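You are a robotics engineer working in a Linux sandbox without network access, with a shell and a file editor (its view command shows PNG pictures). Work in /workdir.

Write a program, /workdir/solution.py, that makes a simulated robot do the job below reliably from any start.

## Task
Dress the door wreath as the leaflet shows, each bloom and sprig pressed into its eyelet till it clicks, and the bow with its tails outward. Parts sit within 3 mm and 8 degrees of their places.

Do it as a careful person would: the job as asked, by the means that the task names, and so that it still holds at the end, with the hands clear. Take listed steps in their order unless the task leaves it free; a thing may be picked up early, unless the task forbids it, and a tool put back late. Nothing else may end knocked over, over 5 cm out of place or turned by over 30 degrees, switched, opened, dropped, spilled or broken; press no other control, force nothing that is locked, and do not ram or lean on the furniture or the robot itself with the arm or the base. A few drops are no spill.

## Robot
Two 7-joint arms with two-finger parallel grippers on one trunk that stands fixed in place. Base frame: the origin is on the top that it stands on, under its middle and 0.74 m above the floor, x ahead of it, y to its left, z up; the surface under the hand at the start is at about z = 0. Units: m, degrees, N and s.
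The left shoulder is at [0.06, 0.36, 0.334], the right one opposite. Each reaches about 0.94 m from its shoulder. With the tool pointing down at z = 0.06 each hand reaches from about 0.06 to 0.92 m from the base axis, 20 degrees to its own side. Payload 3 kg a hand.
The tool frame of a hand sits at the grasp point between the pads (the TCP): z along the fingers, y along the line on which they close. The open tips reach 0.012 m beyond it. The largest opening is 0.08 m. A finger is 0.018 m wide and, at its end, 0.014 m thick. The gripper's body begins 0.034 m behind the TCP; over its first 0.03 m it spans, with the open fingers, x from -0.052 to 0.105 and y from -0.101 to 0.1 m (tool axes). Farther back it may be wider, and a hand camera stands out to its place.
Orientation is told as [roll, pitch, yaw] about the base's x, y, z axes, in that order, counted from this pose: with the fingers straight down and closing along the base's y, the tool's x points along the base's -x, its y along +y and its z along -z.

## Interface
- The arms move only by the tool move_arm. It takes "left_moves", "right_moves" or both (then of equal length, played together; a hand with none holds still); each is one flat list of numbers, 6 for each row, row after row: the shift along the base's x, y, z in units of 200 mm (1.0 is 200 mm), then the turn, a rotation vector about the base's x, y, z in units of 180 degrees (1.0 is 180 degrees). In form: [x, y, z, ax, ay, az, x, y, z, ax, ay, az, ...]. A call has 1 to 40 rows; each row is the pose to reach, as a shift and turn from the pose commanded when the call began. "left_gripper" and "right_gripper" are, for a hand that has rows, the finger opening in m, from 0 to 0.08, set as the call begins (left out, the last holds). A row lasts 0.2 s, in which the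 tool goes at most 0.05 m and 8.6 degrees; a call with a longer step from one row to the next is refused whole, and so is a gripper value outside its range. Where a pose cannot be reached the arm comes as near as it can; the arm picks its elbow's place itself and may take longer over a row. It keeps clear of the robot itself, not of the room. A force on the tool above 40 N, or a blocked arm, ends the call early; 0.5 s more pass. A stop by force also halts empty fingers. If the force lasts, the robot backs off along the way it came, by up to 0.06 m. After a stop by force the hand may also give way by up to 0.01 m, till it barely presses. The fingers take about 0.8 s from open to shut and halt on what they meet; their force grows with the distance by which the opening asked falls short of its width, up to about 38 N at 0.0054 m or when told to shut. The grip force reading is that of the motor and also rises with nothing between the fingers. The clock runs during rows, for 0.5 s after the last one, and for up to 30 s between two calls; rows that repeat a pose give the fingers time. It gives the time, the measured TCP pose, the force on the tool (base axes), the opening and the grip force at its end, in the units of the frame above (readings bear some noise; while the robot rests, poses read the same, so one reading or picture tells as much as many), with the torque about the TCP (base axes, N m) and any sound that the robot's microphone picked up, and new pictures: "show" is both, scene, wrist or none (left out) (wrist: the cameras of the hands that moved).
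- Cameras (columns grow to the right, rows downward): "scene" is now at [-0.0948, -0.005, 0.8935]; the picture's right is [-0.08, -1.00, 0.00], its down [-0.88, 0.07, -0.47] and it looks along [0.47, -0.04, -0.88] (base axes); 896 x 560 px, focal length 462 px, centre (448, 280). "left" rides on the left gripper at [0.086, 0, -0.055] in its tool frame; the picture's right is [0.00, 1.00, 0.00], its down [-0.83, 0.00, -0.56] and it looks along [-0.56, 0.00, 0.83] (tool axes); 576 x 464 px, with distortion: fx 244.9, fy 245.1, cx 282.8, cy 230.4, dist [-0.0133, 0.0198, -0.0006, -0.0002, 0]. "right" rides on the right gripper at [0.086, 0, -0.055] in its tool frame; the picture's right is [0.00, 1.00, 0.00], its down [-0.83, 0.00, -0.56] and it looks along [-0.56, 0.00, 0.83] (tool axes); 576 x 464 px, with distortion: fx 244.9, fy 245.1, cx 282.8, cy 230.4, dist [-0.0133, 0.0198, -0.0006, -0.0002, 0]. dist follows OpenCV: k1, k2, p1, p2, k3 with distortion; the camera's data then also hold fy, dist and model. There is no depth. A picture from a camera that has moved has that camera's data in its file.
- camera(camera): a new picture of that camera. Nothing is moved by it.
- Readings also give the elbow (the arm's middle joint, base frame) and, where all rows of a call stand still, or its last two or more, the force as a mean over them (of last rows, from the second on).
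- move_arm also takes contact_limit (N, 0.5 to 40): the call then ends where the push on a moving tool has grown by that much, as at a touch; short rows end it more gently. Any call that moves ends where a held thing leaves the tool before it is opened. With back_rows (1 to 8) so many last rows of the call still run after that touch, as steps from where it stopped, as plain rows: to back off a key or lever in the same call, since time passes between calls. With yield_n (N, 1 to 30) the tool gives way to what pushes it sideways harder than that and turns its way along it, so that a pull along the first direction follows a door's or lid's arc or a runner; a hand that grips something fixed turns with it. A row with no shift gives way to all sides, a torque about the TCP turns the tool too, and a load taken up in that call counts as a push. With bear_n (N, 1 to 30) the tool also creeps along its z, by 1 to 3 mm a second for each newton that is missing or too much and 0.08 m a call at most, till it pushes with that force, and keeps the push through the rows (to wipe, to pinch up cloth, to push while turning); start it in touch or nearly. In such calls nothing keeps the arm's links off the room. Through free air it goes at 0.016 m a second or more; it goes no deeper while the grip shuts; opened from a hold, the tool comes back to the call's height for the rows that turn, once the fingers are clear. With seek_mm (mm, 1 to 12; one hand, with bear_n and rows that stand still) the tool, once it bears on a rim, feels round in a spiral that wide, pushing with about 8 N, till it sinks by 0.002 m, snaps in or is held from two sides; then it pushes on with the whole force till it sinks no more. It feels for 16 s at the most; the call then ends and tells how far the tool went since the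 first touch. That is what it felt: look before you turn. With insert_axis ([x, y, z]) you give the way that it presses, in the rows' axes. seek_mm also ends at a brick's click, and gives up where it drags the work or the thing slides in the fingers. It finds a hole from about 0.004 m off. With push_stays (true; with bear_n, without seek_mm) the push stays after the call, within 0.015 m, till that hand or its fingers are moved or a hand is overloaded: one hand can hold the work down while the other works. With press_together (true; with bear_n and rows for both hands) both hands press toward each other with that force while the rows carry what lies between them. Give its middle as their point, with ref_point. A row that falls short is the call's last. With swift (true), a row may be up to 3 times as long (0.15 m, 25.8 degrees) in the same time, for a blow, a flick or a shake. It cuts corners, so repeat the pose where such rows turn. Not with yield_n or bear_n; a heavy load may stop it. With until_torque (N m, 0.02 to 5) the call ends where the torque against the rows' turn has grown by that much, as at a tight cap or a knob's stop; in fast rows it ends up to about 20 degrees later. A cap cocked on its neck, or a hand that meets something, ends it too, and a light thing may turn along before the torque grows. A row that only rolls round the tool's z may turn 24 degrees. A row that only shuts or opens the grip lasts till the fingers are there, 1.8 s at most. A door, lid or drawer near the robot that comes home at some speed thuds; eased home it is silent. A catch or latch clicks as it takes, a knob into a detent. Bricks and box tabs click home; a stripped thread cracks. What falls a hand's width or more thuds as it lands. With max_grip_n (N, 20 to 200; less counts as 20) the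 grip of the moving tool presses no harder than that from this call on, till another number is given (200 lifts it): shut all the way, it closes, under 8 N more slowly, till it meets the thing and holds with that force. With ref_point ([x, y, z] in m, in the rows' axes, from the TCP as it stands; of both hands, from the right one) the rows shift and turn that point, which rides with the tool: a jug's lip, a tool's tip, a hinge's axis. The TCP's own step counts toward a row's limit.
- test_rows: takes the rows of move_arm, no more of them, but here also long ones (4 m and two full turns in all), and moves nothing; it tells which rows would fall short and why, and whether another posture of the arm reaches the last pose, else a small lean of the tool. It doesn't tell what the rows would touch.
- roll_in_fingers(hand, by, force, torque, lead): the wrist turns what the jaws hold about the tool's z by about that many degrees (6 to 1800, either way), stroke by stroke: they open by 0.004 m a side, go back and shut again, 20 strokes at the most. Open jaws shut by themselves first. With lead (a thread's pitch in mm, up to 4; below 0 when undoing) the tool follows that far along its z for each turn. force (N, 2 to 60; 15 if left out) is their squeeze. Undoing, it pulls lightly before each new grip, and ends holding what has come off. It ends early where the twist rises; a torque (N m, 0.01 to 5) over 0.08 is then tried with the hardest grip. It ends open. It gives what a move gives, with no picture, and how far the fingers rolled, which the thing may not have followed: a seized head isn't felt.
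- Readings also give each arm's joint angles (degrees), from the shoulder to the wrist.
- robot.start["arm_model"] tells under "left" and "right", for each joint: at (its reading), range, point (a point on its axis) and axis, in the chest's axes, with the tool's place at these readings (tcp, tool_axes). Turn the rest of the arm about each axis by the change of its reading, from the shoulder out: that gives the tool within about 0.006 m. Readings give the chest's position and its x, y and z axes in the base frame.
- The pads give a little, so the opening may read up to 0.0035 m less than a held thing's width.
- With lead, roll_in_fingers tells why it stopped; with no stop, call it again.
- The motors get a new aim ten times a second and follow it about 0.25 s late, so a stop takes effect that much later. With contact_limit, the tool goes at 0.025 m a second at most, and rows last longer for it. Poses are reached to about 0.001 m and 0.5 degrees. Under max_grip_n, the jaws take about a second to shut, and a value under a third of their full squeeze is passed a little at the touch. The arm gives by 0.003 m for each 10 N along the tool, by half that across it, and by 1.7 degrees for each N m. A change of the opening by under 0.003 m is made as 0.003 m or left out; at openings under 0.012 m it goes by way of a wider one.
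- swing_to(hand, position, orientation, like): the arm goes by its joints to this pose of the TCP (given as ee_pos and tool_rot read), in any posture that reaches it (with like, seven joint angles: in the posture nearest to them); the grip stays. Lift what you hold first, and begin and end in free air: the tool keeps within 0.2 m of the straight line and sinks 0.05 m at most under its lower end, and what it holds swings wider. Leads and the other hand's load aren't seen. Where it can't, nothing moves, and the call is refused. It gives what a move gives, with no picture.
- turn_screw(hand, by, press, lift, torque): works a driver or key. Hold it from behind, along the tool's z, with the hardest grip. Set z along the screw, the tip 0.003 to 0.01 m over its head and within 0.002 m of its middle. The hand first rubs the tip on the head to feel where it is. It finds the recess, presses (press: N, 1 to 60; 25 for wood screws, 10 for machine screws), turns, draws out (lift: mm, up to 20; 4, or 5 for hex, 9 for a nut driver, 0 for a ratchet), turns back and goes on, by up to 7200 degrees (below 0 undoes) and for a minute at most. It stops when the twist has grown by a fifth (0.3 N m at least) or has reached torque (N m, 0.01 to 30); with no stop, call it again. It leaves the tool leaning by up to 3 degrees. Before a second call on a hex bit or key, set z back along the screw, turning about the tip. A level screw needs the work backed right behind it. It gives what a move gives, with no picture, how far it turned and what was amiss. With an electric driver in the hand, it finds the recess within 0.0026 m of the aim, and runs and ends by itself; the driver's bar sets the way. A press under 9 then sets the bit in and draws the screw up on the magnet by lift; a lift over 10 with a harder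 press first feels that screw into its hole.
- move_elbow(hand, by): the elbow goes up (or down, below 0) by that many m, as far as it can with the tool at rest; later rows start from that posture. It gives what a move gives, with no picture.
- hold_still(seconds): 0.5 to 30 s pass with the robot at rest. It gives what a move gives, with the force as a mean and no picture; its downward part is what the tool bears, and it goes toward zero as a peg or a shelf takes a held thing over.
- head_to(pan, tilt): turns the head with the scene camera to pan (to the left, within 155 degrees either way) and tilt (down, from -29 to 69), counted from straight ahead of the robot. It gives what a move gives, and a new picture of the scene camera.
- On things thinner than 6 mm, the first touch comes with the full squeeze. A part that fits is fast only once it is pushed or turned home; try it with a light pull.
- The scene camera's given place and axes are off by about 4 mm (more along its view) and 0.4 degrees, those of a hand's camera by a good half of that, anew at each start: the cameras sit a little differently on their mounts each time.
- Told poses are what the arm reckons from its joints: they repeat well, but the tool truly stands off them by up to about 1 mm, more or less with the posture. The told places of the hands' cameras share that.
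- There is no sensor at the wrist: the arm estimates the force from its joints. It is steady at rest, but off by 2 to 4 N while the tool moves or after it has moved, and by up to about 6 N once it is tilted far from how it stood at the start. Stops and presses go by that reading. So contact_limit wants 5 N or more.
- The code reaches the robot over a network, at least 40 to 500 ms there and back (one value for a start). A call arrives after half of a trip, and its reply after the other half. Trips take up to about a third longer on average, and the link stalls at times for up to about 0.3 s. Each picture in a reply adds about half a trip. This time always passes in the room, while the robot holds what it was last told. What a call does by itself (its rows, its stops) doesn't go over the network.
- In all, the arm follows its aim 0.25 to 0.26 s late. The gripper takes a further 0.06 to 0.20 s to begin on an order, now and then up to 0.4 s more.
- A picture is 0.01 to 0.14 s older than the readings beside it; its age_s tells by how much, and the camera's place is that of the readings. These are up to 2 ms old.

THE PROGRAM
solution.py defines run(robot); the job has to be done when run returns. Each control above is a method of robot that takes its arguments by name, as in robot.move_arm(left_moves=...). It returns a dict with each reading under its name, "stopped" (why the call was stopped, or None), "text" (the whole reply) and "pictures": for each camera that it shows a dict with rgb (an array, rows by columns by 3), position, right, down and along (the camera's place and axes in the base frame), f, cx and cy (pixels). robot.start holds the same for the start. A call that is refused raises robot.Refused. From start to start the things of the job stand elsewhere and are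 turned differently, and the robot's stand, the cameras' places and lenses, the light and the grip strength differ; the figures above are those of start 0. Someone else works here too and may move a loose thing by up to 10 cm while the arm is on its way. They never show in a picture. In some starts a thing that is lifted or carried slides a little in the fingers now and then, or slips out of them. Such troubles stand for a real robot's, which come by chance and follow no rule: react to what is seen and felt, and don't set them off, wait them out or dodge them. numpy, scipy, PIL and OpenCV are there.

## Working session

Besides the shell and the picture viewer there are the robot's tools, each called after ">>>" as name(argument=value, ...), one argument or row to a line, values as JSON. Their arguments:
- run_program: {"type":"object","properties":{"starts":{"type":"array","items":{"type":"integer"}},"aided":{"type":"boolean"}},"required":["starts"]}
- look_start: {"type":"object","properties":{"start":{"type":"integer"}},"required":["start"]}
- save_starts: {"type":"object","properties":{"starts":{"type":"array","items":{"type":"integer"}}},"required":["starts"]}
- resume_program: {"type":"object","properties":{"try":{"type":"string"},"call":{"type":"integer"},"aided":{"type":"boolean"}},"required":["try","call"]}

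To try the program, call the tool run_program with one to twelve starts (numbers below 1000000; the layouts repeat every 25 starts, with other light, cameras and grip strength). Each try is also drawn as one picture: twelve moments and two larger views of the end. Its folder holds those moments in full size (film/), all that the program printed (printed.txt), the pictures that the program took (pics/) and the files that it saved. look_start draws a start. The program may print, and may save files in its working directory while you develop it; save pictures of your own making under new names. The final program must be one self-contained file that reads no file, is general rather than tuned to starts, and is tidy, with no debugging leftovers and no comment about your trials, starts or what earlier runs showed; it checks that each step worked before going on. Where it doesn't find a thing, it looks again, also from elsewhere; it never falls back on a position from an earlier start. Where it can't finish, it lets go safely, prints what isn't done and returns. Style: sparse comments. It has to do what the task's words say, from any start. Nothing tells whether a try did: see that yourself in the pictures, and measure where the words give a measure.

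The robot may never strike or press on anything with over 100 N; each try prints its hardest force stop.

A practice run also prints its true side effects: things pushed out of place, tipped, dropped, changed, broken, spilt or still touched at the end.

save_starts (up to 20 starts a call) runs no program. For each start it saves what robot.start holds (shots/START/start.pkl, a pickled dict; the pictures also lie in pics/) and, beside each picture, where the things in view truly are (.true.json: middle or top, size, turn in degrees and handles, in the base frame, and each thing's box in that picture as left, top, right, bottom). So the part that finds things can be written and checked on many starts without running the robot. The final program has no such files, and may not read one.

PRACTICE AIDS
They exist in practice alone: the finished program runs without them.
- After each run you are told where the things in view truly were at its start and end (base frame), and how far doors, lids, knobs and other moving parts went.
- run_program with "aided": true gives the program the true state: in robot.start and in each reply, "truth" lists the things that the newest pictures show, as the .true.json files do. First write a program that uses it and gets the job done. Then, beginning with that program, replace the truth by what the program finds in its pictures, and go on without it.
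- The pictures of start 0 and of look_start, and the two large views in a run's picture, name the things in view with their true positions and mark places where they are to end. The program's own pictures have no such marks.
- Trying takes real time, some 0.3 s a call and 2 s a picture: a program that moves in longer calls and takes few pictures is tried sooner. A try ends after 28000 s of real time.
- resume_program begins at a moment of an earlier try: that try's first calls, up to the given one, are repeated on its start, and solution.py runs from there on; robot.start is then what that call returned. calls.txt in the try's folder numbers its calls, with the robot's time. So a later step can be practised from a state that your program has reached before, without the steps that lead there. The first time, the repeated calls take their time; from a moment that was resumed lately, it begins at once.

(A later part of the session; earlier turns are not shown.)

>>> run_program(
  starts=[100,101,102,103,104,105,106,107,108,109,110,111],
  aided=false,
)

```text
start 100: the program ran to its end; ended at 908 s after 504 calls; force stops 0; side effects: none; picture: runs/033_start100/film.png
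truly, at the start (base frame, m): wreath ring middle [0.337, 0.011, 0.01], turned -91.0 degrees; leaf sprig middle [0.342, 0.468, 0.018], turned -111.0 degrees; wreath rose middle [0.259, -0.181, 0.027], turned -90.0 degrees; pompom flower middle [0.33, -0.325, 0.025], turned -90.0 degrees; wreath rose middle [0.259, 0.227, 0.027], turned -90.0 degrees; leaf sprig middle [0.403, 0.299, 0.025], turned -90.0 degrees; wreath rose middle [0.33, -0.253, 0.027], turned -90.0 degrees; pompom flower middle [0.259, 0.299, 0.025], turned -90.0 degrees; wreath rose middle [0.403, 0.371, 0.027], turned -90.0 degrees; leaf sprig middle [0.264, -0.423, 0.018], turned -143.0 degrees; wreath rose middle [0.161, 0.269, 0.021], turned 74.0 degrees; pompom flower middle [0.331, 0.227, 0.025], turned -90.0 degrees; wreath rose middle [0.186, -0.301, 0.021], turned 152.0 degrees; leaf sprig middle [0.402, -0.254, 0.025], turned -90.0 degrees; wreath rose middle [0.331, 0.299, 0.027], turned -90.0 degrees; pompom flower middle [0.176, -0.225, 0.019], turned 13.0 degrees
truly, at the end (base frame, m): wreath ring middle [0.335, 0.006, 0.01], turned -90.0 degrees; leaf sprig middle [0.368, 0.12, 0.027], turned 155.0 degrees; wreath rose middle [0.253, 0.094, 0.029], turned -169.0 degrees; pompom flower middle [0.432, -0.055, 0.027], turned -69.0 degrees; wreath rose middle [0.399, 0.093, 0.029], turned -119.0 degrees; leaf sprig middle [0.221, -0.058, 0.027], turned -164.0 degrees; wreath rose middle [0.327, -0.108, 0.029], turned -36.0 degrees; pompom flower middle [0.431, 0.067, 0.027], turned -157.0 degrees; wreath rose middle [0.254, -0.083, 0.029], turned 158.0 degrees; leaf sprig middle [0.369, -0.109, 0.027], turned -121.0 degrees; wreath rose middle [0.438, 0.026, 0.029], turned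 46.0 degrees; pompom flower middle [0.285, 0.121, 0.027], turned -76.0 degrees; wreath rose middle [0.4, -0.081, 0.029], turned 147.0 degrees; leaf sprig middle [0.221, 0.068, 0.027], turned -78.0 degrees; wreath rose middle [0.326, 0.12, 0.029], turned 9.0 degrees; pompom flower middle [0.286, -0.11, 0.027], turned -66.0 degrees

start 101: the program ran to its end; ended at 977 s after 492 calls; force stops 0; side effects: none; picture: runs/033_start101/film.png
truly, at the start (base frame, m): wreath ring middle [0.353, -0.165, 0.01], turned -90.0 degrees; leaf sprig middle [0.334, 0.182, 0.025], turned -86.0 degrees; wreath rose middle [0.257, -0.378, 0.027], turned -90.0 degrees; pompom flower middle [0.329, -0.522, 0.025], turned -90.0 degrees; wreath rose middle [0.271, 0.034, 0.027], turned -86.0 degrees; leaf sprig middle [0.41, 0.114, 0.025], turned -86.0 degrees; wreath rose middle [0.329, -0.45, 0.027], turned -90.0 degrees; pompom flower middle [0.18, 0.16, 0.019], turned 38.0 degrees; wreath rose middle [0.406, 0.186, 0.027], turned -86.0 degrees; leaf sprig middle [0.329, -0.378, 0.025], turned -90.0 degrees; wreath rose middle [0.135, 0.071, 0.021], turned -49.0 degrees; pompom flower middle [0.343, 0.038, 0.025], turned -86.0 degrees; wreath rose middle [0.257, -0.522, 0.027], turned -90.0 degrees; leaf sprig middle [0.436, -0.556, 0.024], turned 17.0 degrees; wreath rose middle [0.338, 0.11, 0.027], turned -86.0 degrees; wreath rose middle [0.401, -0.378, 0.027], turned -90.0 degrees
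truly, at the end (base frame, m): wreath ring middle [0.355, -0.164, 0.01], turned -90.0 degrees; leaf sprig middle [0.389, -0.05, 0.027], turned -64.0 degrees; wreath rose middle [0.273, -0.252, 0.029], turned -124.0 degrees; pompom flower middle [0.306, -0.048, 0.027], turned 56.0 degrees; wreath rose middle [0.346, -0.278, 0.029], turned -100.0 degrees; leaf sprig middle [0.241, -0.226, 0.027], turned 131.0 degrees; wreath rose middle [0.419, -0.251, 0.029], turned -39.0 degrees; pompom flower middle [0.452, -0.103, 0.027], turned -152.0 degrees; wreath rose middle [0.458, -0.184, 0.029], turned -14.0 degrees; leaf sprig middle [0.241, -0.1, 0.027], turned -91.0 degrees; wreath rose middle [0.458, -0.145, 0.029], turned -138.0 degrees; pompom flower middle [0.305, -0.279, 0.027], turned 23.0 degrees; wreath rose middle [0.42, -0.077, 0.029], turned 144.0 degrees; leaf sprig middle [0.388, -0.278, 0.027], turned 131.0 degrees; wreath rose middle [0.348, -0.05, 0.029], turned -154.0 degrees; pompom flower middle [0.451, -0.225, 0.027], turned -165.0 degrees
Setback: the sprig is not in the fingers
Setback: the pompom is not where it was seen

start 102: the program ran to its end; ended at 702 s after 427 calls; force stops 0; side effects: none; picture: runs/033_start102/film.png
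truly, at the start (base frame, m): wreath ring middle [0.295, -0.179, 0.01], turned -90.0 degrees; leaf sprig middle [0.331, 0.159, 0.025], turned -89.0 degrees; wreath rose middle [0.263, -0.387, 0.027], turned -90.0 degrees; pompom flower middle [0.334, -0.532, 0.025], turned -90.0 degrees; wreath rose middle [0.26, 0.014, 0.027], turned -89.0 degrees; leaf sprig middle [0.404, 0.087, 0.025], turned -89.0 degrees; wreath rose middle [0.335, -0.46, 0.027], turned -90.0 degrees; pompom flower middle [0.15, 0.073, 0.019], turned -135.0 degrees; wreath rose middle [0.403, 0.159, 0.027], turned -89.0 degrees; leaf sprig middle [0.335, -0.388, 0.025], turned -90.0 degrees; wreath rose middle [0.184, 0.151, 0.021], turned -82.0 degrees; pompom flower middle [0.332, 0.015, 0.025], turned -89.0 degrees; wreath rose middle [0.262, -0.531, 0.027], turned -90.0 degrees; leaf sprig middle [0.407, -0.46, 0.025], turned -90.0 degrees; wreath rose middle [0.332, 0.087, 0.027], turned -89.0 degrees; wreath rose middle [0.407, -0.388, 0.027], turned -90.0 degrees
truly, at the end (base frame, m): wreath ring middle [0.289, -0.179, 0.01], turned -89.0 degrees; leaf sprig middle [0.321, -0.064, 0.027], turned -173.0 degrees; wreath rose middle [0.207, -0.091, 0.029], turned -101.0 degrees; pompom flower middle [0.238, -0.064, 0.027], turned 15.0 degrees; wreath rose middle [0.28, -0.065, 0.029], turned -86.0 degrees; leaf sprig middle [0.175, -0.117, 0.027], turned 118.0 degrees; wreath rose middle [0.353, -0.091, 0.029], turned -147.0 degrees; pompom flower middle [0.387, -0.238, 0.027], turned 171.0 degrees; wreath rose middle [0.209, -0.268, 0.029], turned 180.0 degrees; leaf sprig middle [0.324, -0.292, 0.027], turned -176.0 degrees; wreath rose middle [0.392, -0.158, 0.029], turned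 -117.0 degrees; pompom flower middle [0.241, -0.294, 0.027], turned 79.0 degrees; wreath rose middle [0.355, -0.265, 0.029], turned -78.0 degrees; leaf sprig middle [0.176, -0.243, 0.027], turned 73.0 degrees; wreath rose middle [0.283, -0.293, 0.029], turned -63.0 degrees; pompom flower middle [0.385, -0.116, 0.027], turned 64.0 degrees

start 103: the program ran to its end; ended at 822 s after 455 calls; force stops 0; side effects: none; picture: runs/033_start103/film.png
truly, at the start (base frame, m): wreath ring middle [0.34, -0.082, 0.01], turned -95.0 degrees; leaf sprig middle [0.329, 0.272, 0.025], turned -90.0 degrees; wreath rose middle [0.262, -0.285, 0.027], turned -92.0 degrees; pompom flower middle [0.328, -0.432, 0.025], turned -92.0 degrees; wreath rose middle [0.257, 0.128, 0.027], turned -90.0 degrees; leaf sprig middle [0.401, 0.2, 0.025], turned -90.0 degrees; wreath rose middle [0.331, -0.36, 0.027], turned -92.0 degrees; pompom flower middle [0.105, 0.223, 0.019], turned 51.0 degrees; wreath rose middle [0.401, 0.272, 0.027], turned -90.0 degrees; leaf sprig middle [0.334, -0.288, 0.025], turned -92.0 degrees; wreath rose middle [0.257, 0.272, 0.027], turned -90.0 degrees; pompom flower middle [0.329, 0.128, 0.025], turned -90.0 degrees; leaf sprig middle [0.403, -0.363, 0.025], turned -92.0 degrees; wreath rose middle [0.329, 0.2, 0.027], turned -90.0 degrees; pompom flower middle [0.259, -0.357, 0.025], turned -92.0 degrees; wreath rose middle [0.406, -0.291, 0.027], turned -92.0 degrees
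truly, at the end (base frame, m): wreath ring middle [0.339, -0.092, 0.01], turned -95.0 degrees; leaf sprig middle [0.383, 0.018, 0.027], turned 32.0 degrees; wreath rose middle [0.444, -0.082, 0.029], turned -16.0 degrees; pompom flower middle [0.43, -0.162, 0.027], turned 6.0 degrees; wreath rose middle [0.342, 0.022, 0.029], turned -5.0 degrees; leaf sprig middle [0.22, -0.145, 0.027], turned 146.0 degrees; wreath rose middle [0.321, -0.205, 0.029], turned -65.0 degrees; pompom flower middle [0.301, 0.027, 0.027], turned 127.0 degrees; wreath rose middle [0.25, -0.173, 0.029], turned 158.0 degrees; leaf sprig middle [0.232, -0.019, 0.027], turned -73.0 degrees; wreath rose middle [0.267, 0.003, 0.029], turned -162.0 degrees; pompom flower middle [0.441, -0.041, 0.027], turned 162.0 degrees; wreath rose middle [0.412, -0.012, 0.029], turned 45.0 degrees; leaf sprig middle [0.362, -0.209, 0.027], turned -59.0 degrees; wreath rose middle [0.396, -0.185, 0.029], turned -119.0 degrees; pompom flower middle [0.279, -0.203, 0.027], turned 8.0 degrees
Setback: the sprig is not in the fingers

start 104: the program ran to its end; ended at 832 s after 467 calls; force stops 0; side effects: none; picture: runs/033_start104/film.png
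truly, at the start (base frame, m): wreath ring middle [0.31, 0.03, 0.01], turned 88.0 degrees; leaf sprig middle [0.329, 0.372, 0.025], turned -90.0 degrees; wreath rose middle [0.264, -0.175, 0.027], turned -92.0 degrees; pompom flower middle [0.332, -0.321, 0.025], turned -92.0 degrees; wreath rose middle [0.257, 0.228, 0.027], turned -90.0 degrees; leaf sprig middle [0.401, 0.3, 0.025], turned -90.0 degrees; wreath rose middle [0.334, -0.249, 0.027], turned -92.0 degrees; pompom flower middle [0.199, 0.304, 0.014], turned 100.0 degrees; wreath rose middle [0.401, 0.372, 0.027], turned -90.0 degrees; leaf sprig middle [0.336, -0.177, 0.025], turned -92.0 degrees; wreath rose middle [0.257, 0.372, 0.027], turned -90.0 degrees; pompom flower middle [0.329, 0.228, 0.025], turned -90.0 degrees; wreath rose middle [0.184, -0.278, 0.021], turned 26.0 degrees; leaf sprig middle [0.406, -0.251, 0.025], turned -92.0 degrees; wreath rose middle [0.329, 0.3, 0.027], turned -90.0 degrees; pompom flower middle [0.193, -0.202, 0.019], turned -123.0 degrees
truly, at the end (base frame, m): wreath ring middle [0.309, 0.031, 0.01], turned 87.0 degrees; leaf sprig middle [0.281, 0.146, 0.027], turned -105.0 degrees; wreath rose middle [0.205, 0.016, 0.029], turned -178.0 degrees; pompom flower middle [0.215, 0.096, 0.027], turned -133.0 degrees; wreath rose middle [0.322, 0.144, 0.029], turned -95.0 degrees; leaf sprig middle [0.426, 0.089, 0.027], turned -168.0 degrees; wreath rose middle [0.248, 0.12, 0.029], turned -112.0 degrees; pompom flower middle [0.353, -0.086, 0.027], turned 133.0 degrees; wreath rose middle [0.394, 0.116, 0.029], turned 133.0 degrees; leaf sprig middle [0.42, -0.037, 0.027], turned -21.0 degrees; wreath rose middle [0.207, 0.055, 0.029], turned -64.0 degrees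; pompom flower middle [0.364, 0.144, 0.027], turned -69.0 degrees; wreath rose middle [0.312, -0.084, 0.029], turned -13.0 degrees; leaf sprig middle [0.271, -0.082, 0.027], turned -177.0 degrees; wreath rose middle [0.241, -0.053, 0.029], turned -163.0 degrees; pompom flower middle [0.21, -0.026, 0.027], turned 164.0 degrees

start 105: the program ran to its end; ended at 914 s after 482 calls; force stops 0; side effects: none; picture: runs/033_start105/film.png
truly, at the start (base frame, m): wreath ring middle [0.309, -0.23, 0.01], turned -92.0 degrees; leaf sprig middle [0.279, 0.127, 0.025], turned -88.0 degrees; pompom flower middle [0.282, -0.585, 0.025], turned -89.0 degrees; wreath rose middle [0.212, -0.019, 0.027], turned -88.0 degrees; leaf sprig middle [0.416, -0.055, 0.013], turned 158.0 degrees; wreath rose middle [0.28, -0.513, 0.027], turned -89.0 degrees; pompom flower middle [0.061, 0.07, 0.019], turned -105.0 degrees; wreath rose middle [0.351, 0.13, 0.027], turned -88.0 degrees; leaf sprig middle [0.344, -0.637, 0.013], turned 174.0 degrees; wreath rose middle [0.207, 0.125, 0.027], turned -88.0 degrees; pompom flower middle [0.284, -0.017, 0.025], turned -88.0 degrees; leaf sprig middle [0.352, -0.512, 0.025], turned -89.0 degrees; wreath rose middle [0.282, 0.055, 0.027], turned -88.0 degrees; wreath rose middle [0.35, -0.44, 0.027], turned -89.0 degrees; wreath bow middle [0.416, 0.06, 0.021], turned -88.0 degrees; door wreath leaflet middle [0.586, -0.174, 0.133], turned -91.0 degrees
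truly, at the end (base frame, m): wreath ring middle [0.31, -0.231, 0.01], turned -92.0 degrees; leaf sprig middle [0.195, -0.29, 0.027], turned -76.0 degrees; wreath rose middle [0.413, -0.253, 0.029], turned -144.0 degrees; pompom flower middle [0.405, -0.294, 0.027], turned -72.0 degrees; wreath rose middle [0.299, -0.345, 0.029], turned -77.0 degrees; leaf sprig middle [0.347, -0.118, 0.027], turned -161.0 degrees; wreath rose middle [0.372, -0.32, 0.029], turned -63.0 degrees; pompom flower middle [0.264, -0.114, 0.027], turned -87.0 degrees; wreath rose middle [0.232, -0.14, 0.029], turned -159.0 degrees; leaf sprig middle [0.34, -0.346, 0.027], turned -45.0 degrees; wreath rose middle [0.414, -0.214, 0.029], turned -52.0 degrees; pompom flower middle [0.258, -0.345, 0.027], turned -92.0 degrees; wreath rose middle [0.377, -0.146, 0.029], turned -41.0 degrees; leaf sprig middle [0.198, -0.165, 0.027], turned 116.0 degrees; wreath rose middle [0.306, -0.117, 0.029], turned -132.0 degrees; pompom flower middle [0.409, -0.173, 0.027], turned 21.0 degrees

start 106: the program ran to its end; ended at 828 s after 443 calls; force stops 0; side effects: none; picture: runs/033_start106/film.png
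truly, at the start (base frame, m): wreath ring middle [0.356, -0.176, 0.01], turned -97.0 degrees; leaf sprig middle [0.329, 0.172, 0.025], turned -90.0 degrees; wreath rose middle [0.271, -0.381, 0.027], turned -93.0 degrees; pompom flower middle [0.336, -0.528, 0.025], turned -93.0 degrees; wreath rose middle [0.257, 0.028, 0.027], turned -90.0 degrees; leaf sprig middle [0.401, 0.1, 0.025], turned -90.0 degrees; wreath rose middle [0.339, -0.457, 0.027], turned -93.0 degrees; pompom flower middle [0.089, 0.059, 0.019], turned -118.0 degrees; wreath rose middle [0.401, 0.172, 0.027], turned -90.0 degrees; leaf sprig middle [0.343, -0.385, 0.025], turned -93.0 degrees; wreath rose middle [0.208, 0.169, 0.021], turned -179.0 degrees; pompom flower middle [0.329, 0.028, 0.025], turned -90.0 degrees; wreath rose middle [0.194, -0.523, 0.021], turned 110.0 degrees; leaf sprig middle [0.411, -0.46, 0.025], turned -93.0 degrees; wreath rose middle [0.329, 0.1, 0.027], turned -90.0 degrees; wreath rose middle [0.415, -0.388, 0.027], turned -93.0 degrees
truly, at the end (base frame, m): wreath ring middle [0.357, -0.182, 0.01], turned -97.0 degrees; leaf sprig middle [0.251, -0.106, 0.027], turned -178.0 degrees; wreath rose middle [0.265, -0.26, 0.029], turned -125.0 degrees; pompom flower middle [0.445, -0.253, 0.027], turned -62.0 degrees; wreath rose middle [0.335, -0.294, 0.029], turned -151.0 degrees; leaf sprig middle [0.376, -0.299, 0.027], turned -43.0 degrees; wreath rose middle [0.362, -0.067, 0.029], turned -61.0 degrees; pompom flower middle [0.46, -0.133, 0.027], turned -61.0 degrees; wreath rose middle [0.456, -0.213, 0.029], turned -3.0 degrees; leaf sprig middle [0.403, -0.072, 0.027], turned 10.0 degrees; wreath rose middle [0.461, -0.174, 0.029], turned 142.0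 degrees; pompom flower middle [0.293, -0.29, 0.027], turned -86.0 degrees; wreath rose middle [0.431, -0.103, 0.029], turned 52.0 degrees; leaf sprig middle [0.236, -0.23, 0.027], turned -133.0 degrees; wreath rose middle [0.41, -0.275, 0.029], turned -114.0 degrees; pompom flower middle [0.321, -0.061, 0.027], turned 4.0 degrees

start 107: the program ran to its end; ended at 955 s after 456 calls; force stops 0; side effects: none; picture: runs/033_start107/film.png
truly, at the start (base frame, m): wreath ring middle [0.362, -0.18, 0.01], turned -86.0 degrees; leaf sprig middle [0.336, 0.179, 0.025], turned -88.0 degrees; wreath rose middle [0.257, -0.378, 0.027], turned -90.0 degrees; pompom flower middle [0.329, -0.522, 0.025], turned -90.0 degrees; wreath rose middle [0.27, 0.032, 0.027], turned -88.0 degrees; leaf sprig middle [0.411, 0.11, 0.025], turned -88.0 degrees; wreath rose middle [0.329, -0.45, 0.027], turned -90.0 degrees; pompom flower middle [0.148, 0.075, 0.019], turned 64.0 degrees; wreath rose middle [0.408, 0.182, 0.027], turned -88.0 degrees; leaf sprig middle [0.329, -0.378, 0.025], turned -90.0 degrees; wreath rose middle [0.147, 0.141, 0.021], turned 90.0 degrees; pompom flower middle [0.342, 0.035, 0.025], turned -88.0 degrees; wreath rose middle [0.257, -0.522, 0.027], turned -90.0 degrees; leaf sprig middle [0.401, -0.45, 0.025], turned -90.0 degrees; wreath rose middle [0.339, 0.107, 0.027], turned -88.0 degrees; wreath rose middle [0.401, -0.378, 0.027], turned -90.0 degrees
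truly, at the end (base frame, m): wreath ring middle [0.361, -0.187, 0.01], turned -86.0 degrees; leaf sprig middle [0.388, -0.071, 0.027], turned -75.0 degrees; wreath rose middle [0.286, -0.28, 0.029], turned -124.0 degrees; pompom flower middle [0.305, -0.075, 0.027], turned 28.0 degrees; wreath rose middle [0.42, -0.096, 0.029], turned -129.0 degrees; leaf sprig middle [0.402, -0.299, 0.027], turned -139.0 degrees; wreath rose middle [0.36, -0.301, 0.029], turned -44.0 degrees; pompom flower middle [0.454, -0.12, 0.027], turned 118.0 degrees; wreath rose middle [0.463, -0.161, 0.029], turned -137.0 degrees; leaf sprig middle [0.244, -0.131, 0.027], turned -35.0 degrees; wreath rose middle [0.465, -0.2, 0.029], turned 20.0 degrees; pompom flower middle [0.319, -0.305, 0.027], turned -126.0 degrees; wreath rose middle [0.431, -0.269, 0.029], turned 73.0 degrees; leaf sprig middle [0.251, -0.256, 0.027], turned 70.0 degrees; wreath rose middle [0.346, -0.073, 0.029], turned -140.0 degrees; pompom flower middle [0.461, -0.241, 0.027], turned -172.0 degrees
Setback: the sprig is not in the fingers

start 108: the program ran to its end; ended at 735 s after 426 calls; force stops 0; side effects: none; picture: runs/033_start108/film.png
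truly, at the start (base frame, m): wreath ring middle [0.362, -0.172, 0.01], turned -90.0 degrees; leaf sprig middle [0.339, 0.187, 0.025], turned -89.0 degrees; wreath rose middle [0.257, -0.378, 0.027], turned -90.0 degrees; pompom flower middle [0.329, -0.522, 0.025], turned -90.0 degrees; wreath rose middle [0.269, 0.042, 0.027], turned -89.0 degrees; leaf sprig middle [0.412, 0.116, 0.025], turned -89.0 degrees; wreath rose middle [0.329, -0.45, 0.027], turned -90.0 degrees; pompom flower middle [0.17, 0.059, 0.019], turned -14.0 degrees; wreath rose middle [0.411, 0.188, 0.027], turned -89.0 degrees; leaf sprig middle [0.329, -0.378, 0.025], turned -90.0 degrees; wreath rose middle [0.092, 0.098, 0.021], turned 86.0 degrees; pompom flower middle [0.341, 0.043, 0.025], turned -89.0 degrees; wreath rose middle [0.257, -0.522, 0.027], turned -90.0 degrees; leaf sprig middle [0.401, -0.45, 0.025], turned -90.0 degrees; wreath rose middle [0.34, 0.115, 0.027], turned -89.0 degrees; wreath rose middle [0.401, -0.378, 0.027], turned -90.0 degrees
truly, at the end (base frame, m): wreath ring middle [0.36, -0.175, 0.01], turned -91.0 degrees; leaf sprig middle [0.247, -0.11, 0.027], turned 161.0 degrees; wreath rose middle [0.277, -0.261, 0.029], turned -120.0 degrees; pompom flower middle [0.312, -0.058, 0.027], turned -7.0 degrees; wreath rose middle [0.353, -0.06, 0.029], turned -94.0 degrees; leaf sprig middle [0.395, -0.061, 0.027], turned -118.0 degrees; wreath rose middle [0.349, -0.288, 0.029], turned -26.0 degrees; pompom flower middle [0.457, -0.116, 0.027], turned -35.0 degrees; wreath rose middle [0.462, -0.196, 0.029], turned -99.0 degrees; leaf sprig middle [0.244, -0.235, 0.027], turned -95.0 degrees; wreath rose middle [0.28, -0.085, 0.029], turned 71.0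 degrees; pompom flower middle [0.308, -0.289, 0.027], turned -69.0 degrees; wreath rose middle [0.422, -0.263, 0.029], turned 70.0 degrees; leaf sprig middle [0.391, -0.289, 0.027], turned -98.0 degrees; wreath rose middle [0.425, -0.089, 0.029], turned 175.0 degrees; pompom flower middle [0.455, -0.237, 0.027], turned -130.0 degrees

start 109: the program ran to its end; ended at 775 s after 444 calls; force stops 0; side effects: none; picture: runs/033_start109/film.png
truly, at the start (base frame, m): wreath ring middle [0.35, 0.011, 0.01], turned -90.0 degrees; leaf sprig middle [0.348, 0.412, 0.013], turned -14.0 degrees; wreath rose middle [0.257, -0.178, 0.027], turned -90.0 degrees; pompom flower middle [0.329, -0.322, 0.025], turned -90.0 degrees; wreath rose middle [0.254, 0.226, 0.027], turned -93.0 degrees; leaf sprig middle [0.401, 0.291, 0.025], turned -93.0 degrees; wreath rose middle [0.329, -0.25, 0.027], turned -90.0 degrees; pompom flower middle [0.18, 0.331, 0.014], turned -109.0 degrees; wreath rose middle [0.404, 0.363, 0.027], turned -93.0 degrees; leaf sprig middle [0.329, -0.178, 0.025], turned -90.0 degrees; wreath rose middle [0.261, 0.37, 0.027], turned -93.0 degrees; pompom flower middle [0.326, 0.223, 0.025], turned -93.0 degrees; wreath rose middle [0.257, -0.322, 0.027], turned -90.0 degrees; leaf sprig middle [0.401, -0.25, 0.025], turned -90.0 degrees; wreath rose middle [0.329, 0.295, 0.027], turned -93.0 degrees; pompom flower middle [0.183, -0.23, 0.019], turned 140.0 degrees
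truly, at the end (base frame, m): wreath ring middle [0.35, 0.007, 0.01], turned -91.0 degrees; leaf sprig middle [0.38, -0.108, 0.027], turned -43.0 degrees; wreath rose middle [0.266, -0.079, 0.029], turned -117.0 degrees; pompom flower middle [0.445, -0.055, 0.027], turned 174.0 degrees; wreath rose middle [0.344, 0.121, 0.029], turned 164.0 degrees; leaf sprig middle [0.234, -0.053, 0.027], turned -171.0 degrees; wreath rose middle [0.412, -0.081, 0.029], turned -62.0 degrees; pompom flower middle [0.302, 0.123, 0.027], turned 179.0 degrees; wreath rose middle [0.453, 0.025, 0.029], turned 146.0 degrees; leaf sprig middle [0.237, 0.072, 0.027], turned -67.0 degrees; wreath rose middle [0.452, -0.015, 0.029], turned 169.0 degrees; pompom flower middle [0.447, 0.066, 0.027], turned 4.0 degrees; wreath rose middle [0.339, -0.107, 0.029], turned -118.0 degrees; leaf sprig middle [0.385, 0.121, 0.027], turned -98.0 degrees; wreath rose middle [0.416, 0.093, 0.029], turned -49.0 degrees; pompom flower middle [0.297, -0.107, 0.027], turned 33.0 degrees

start 110: the program ran to its end; ended at 739 s after 419 calls; force stops 0; side effects: none; picture: runs/033_start110/film.png
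truly, at the start (base frame, m): wreath ring middle [0.313, -0.17, 0.01], turned -93.0 degrees; leaf sprig middle [0.329, 0.172, 0.025], turned -90.0 degrees; wreath rose middle [0.257, -0.378, 0.027], turned -90.0 degrees; pompom flower middle [0.329, -0.522, 0.025], turned -90.0 degrees; wreath rose middle [0.257, 0.028, 0.027], turned -90.0 degrees; leaf sprig middle [0.401, 0.1, 0.025], turned -90.0 degrees; wreath rose middle [0.329, -0.45, 0.027], turned -90.0 degrees; pompom flower middle [0.177, 0.054, 0.019], turned 63.0 degrees; wreath rose middle [0.401, 0.172, 0.027], turned -90.0 degrees; leaf sprig middle [0.329, -0.378, 0.025], turned -90.0 degrees; wreath rose middle [0.067, 0.149, 0.021], turned 136.0 degrees; pompom flower middle [0.329, 0.028, 0.025], turned -90.0 degrees; wreath rose middle [0.257, -0.522, 0.027], turned -90.0 degrees; leaf sprig middle [0.431, -0.569, 0.013], turned 17.0 degrees; wreath rose middle [0.329, 0.1, 0.027], turned -90.0 degrees; wreath rose middle [0.401, -0.378, 0.027], turned -90.0 degrees
truly, at the end (base frame, m): wreath ring middle [0.312, -0.178, 0.01], turned -93.0 degrees; leaf sprig middle [0.202, -0.108, 0.027], turned 140.0 degrees; wreath rose middle [0.414, -0.204, 0.029], turned -7.0 degrees; pompom flower middle [0.27, -0.06, 0.027], turned -36.0 degrees; wreath rose middle [0.382, -0.095, 0.029], turned -169.0 degrees; leaf sprig middle [0.195, -0.234, 0.027], turned 147.0 degrees; wreath rose middle [0.298, -0.291, 0.029], turned -7.0 degrees; pompom flower middle [0.412, -0.123, 0.027], turned -15.0 degrees; wreath rose middle [0.226, -0.261, 0.029], turned -148.0 degrees; leaf sprig middle [0.339, -0.294, 0.027], turned -132.0 degrees; wreath rose middle [0.416, -0.164, 0.029], turned 118.0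 degrees; pompom flower middle [0.256, -0.29, 0.027], turned -144.0 degrees; wreath rose middle [0.372, -0.268, 0.029], turned -70.0 degrees; leaf sprig middle [0.352, -0.066, 0.027], turned -168.0 degrees; wreath rose middle [0.311, -0.064, 0.029], turned -107.0 degrees; pompom flower middle [0.406, -0.244, 0.027], turned 1.0 degrees

start 111: the program ran to its end; ended at 901 s after 499 calls; force stops 0; side effects: none; picture: runs/033_start111/film.png
truly, at the start (base frame, m): wreath ring middle [0.326, -0.225, 0.01], turned -90.0 degrees; leaf sprig middle [0.279, 0.122, 0.025], turned -90.0 degrees; pompom flower middle [0.291, -0.58, 0.025], turned -88.0 degrees; wreath rose middle [0.207, -0.022, 0.027], turned -90.0 degrees; leaf sprig middle [0.215, 0.22, 0.018], turned -169.0 degrees; wreath rose middle [0.288, -0.508, 0.027], turned -88.0 degrees; pompom flower middle [0.089, 0.046, 0.019], turned 176.0 degrees; wreath rose middle [0.351, 0.122, 0.027], turned -90.0 degrees; leaf sprig middle [0.286, -0.436, 0.025], turned -88.0 degrees; wreath rose middle [0.089, 0.12, 0.021], turned -150.0 degrees; pompom flower middle [0.279, -0.022, 0.025], turned -90.0 degrees; leaf sprig middle [0.36, -0.506, 0.025], turned -88.0 degrees; wreath rose middle [0.279, 0.05, 0.027], turned -90.0 degrees; wreath rose middle [0.358, -0.434, 0.027], turned -88.0 degrees; wreath bow middle [0.481, 0.108, 0.024], turned -57.0 degrees; door wreath leaflet middle [0.585, -0.225, 0.133], turned -90.0 degrees
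truly, at the end (base frame, m): wreath ring middle [0.326, -0.227, 0.01], turned -89.0 degrees; leaf sprig middle [0.213, -0.291, 0.027], turned -43.0 degrees; wreath rose middle [0.429, -0.245, 0.029], turned 135.0 degrees; pompom flower middle [0.423, -0.286, 0.027], turned -139.0 degrees; wreath rose middle [0.317, -0.113, 0.029], turned -98.0 degrees; leaf sprig middle [0.358, -0.112, 0.027], turned 114.0 degrees; wreath rose middle [0.392, -0.313, 0.029], turned -43.0 degrees; pompom flower middle [0.275, -0.112, 0.027], turned -154.0 degrees; wreath rose middle [0.246, -0.316, 0.029], turned -162.0 degrees; leaf sprig middle [0.361, -0.341, 0.027], turned 23.0 degrees; wreath rose middle [0.429, -0.206, 0.029], turned 106.0 degrees; pompom flower middle [0.278, -0.342, 0.027], turned 31.0 degrees; wreath rose middle [0.39, -0.139, 0.029], turned 178.0 degrees; leaf sprig middle [0.212, -0.165, 0.027], turned -99.0 degrees; wreath rose middle [0.319, -0.341, 0.029], turned 178.0 degrees; pompom flower middle [0.422, -0.165, 0.027], turned 151.0 degrees
```

```bash
cd /workdir && ls runs/033_start100 runs/033_start100/film; for s in $(seq 100 111); do echo "$s: $(cat runs/033_start$s/printed.txt | tr '\n' ';')"; done; python -c "
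from PIL import Image
import glob
for f in sorted(glob.glob('runs/033_start100/film/*'))+['runs/033_start100/film.png']: print(f, Image.open(f).size if f.endswith('png') or f.endswith('jpg') else '')"
```

```text
runs/033_start100:
calls.txt
film
film.png
pics
printed.txt
solution.py

runs/033_start100/film:
00_0s.png
01_30s.png
02_66s.png
03_100s.png
04_148s.png
05_221s.png
06_279s.png
07_391s.png
08_539s.png
09_668s.png
10_784s.png
11_908s.png
100: 
101: Setback: the sprig is not in the fingers;Setback: the pompom is not where it was seen;
102: 
103: Setback: the sprig is not in the fingers;
104: 
105: 
106: 
107: Setback: the sprig is not in the fingers;
108: 
109: 
110: 
111: 
runs/033_start100/film/00_0s.png (640, 400)
runs/033_start100/film/01_30s.png (640, 400)
runs/033_start100/film/02_66s.png (640, 400)
runs/033_start100/film/03_100s.png (640, 400)
runs/033_start100/film/04_148s.png (640, 400)
runs/033_start100/film/05_221s.png (640, 400)
runs/033_start100/film/06_279s.png (640, 400)
runs/033_start100/film/07_391s.png (640, 400)
runs/033_start100/film/08_539s.png (640, 400)
runs/033_start100/film/09_668s.png (640, 400)
runs/033_start100/film/10_784s.png (640, 400)
runs/033_start100/film/11_908s.png (640, 400)
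runs/033_start100/film.png (1280, 1000)
```

View /workdir/runs/033_start100/film.png

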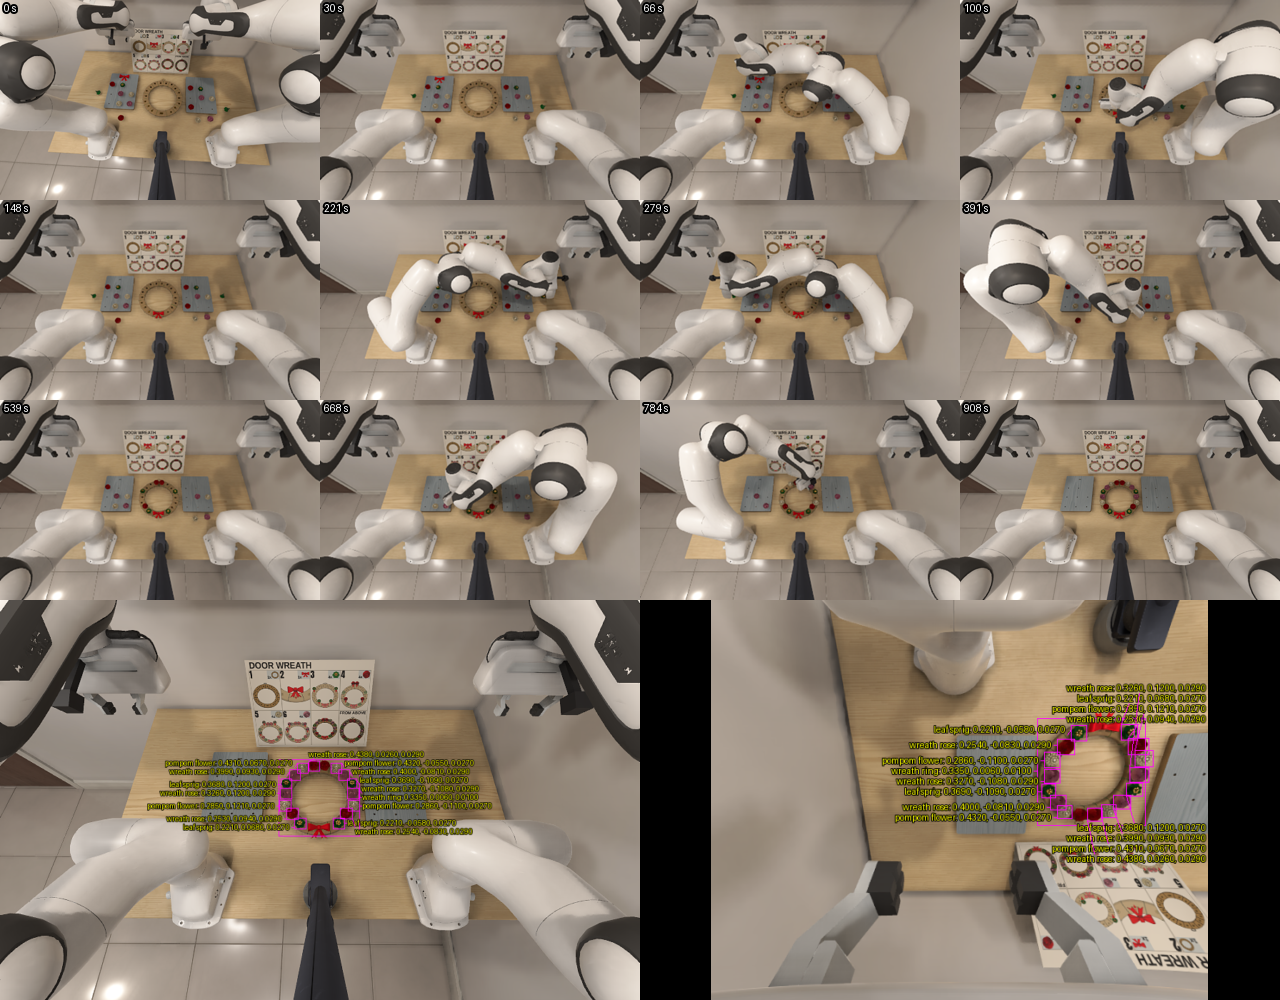

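```bash
cd /workdir && ls runs/033_start100/pics | tail -5; ls runs/033_start100/pics | wc -l; cat $(ls runs/033_start100/pics/*.json | tail -1) | head -c 900; cat > ends.py <<'E'
import sys,glob,cv2,numpy as np
run=int(sys.argv[1]); tiles=[]
for d in sorted(glob.glob('runs/%03d_start*'%run)):
    im=cv2.imread(sorted(glob.glob(d+'/film/*.png'))[-1])
    f=im.astype(float); red=(f[...,2]>2.2*f[...,1])&(f[...,2]>70); red[:150]=0; red[:,:130]=0
    ys,xs=np.nonzero(red); cx,cy=int((np.percentile(xs,2)+np.percentile(xs,98))/2),int((np.percentile(ys,2)+np.percentile(ys,98))/2)
    t=cv2.resize(im[cy-55:cy+55,cx-55:cx+55],(330,330),interpolation=cv2.INTER_LANCZOS4)
    cv2.putText(t,d.split('start')[1],(140,170),0,.7,(255,255,255),2); tiles.append(t)
while len(tiles)%4: tiles.append(tiles[0]*0)
cv2.imwrite('v/a.png',np.vstack([np.hstack(tiles[i:i+4]) for i in range(0,len(tiles),4)]))
E
python ends.py 33
```

```text
545_right.png
546_right.json
546_right.png
553_right.json
553_right.png
292
{"position": [0.4479, 0.0095, 0.1545], "right": [-0.8598, -0.5106, -0.0051], "down": [-0.3698, 0.6158, 0.6958], "along": [-0.3522, 0.6001, -0.7182], "f": 244.9, "cx": 282.8, "cy": 230.4, "fy": 245.1, "dist": [-0.0133, 0.0198, -0.0006, -0.0002, 0], "model": "radial", "age_s": 0.021}
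```

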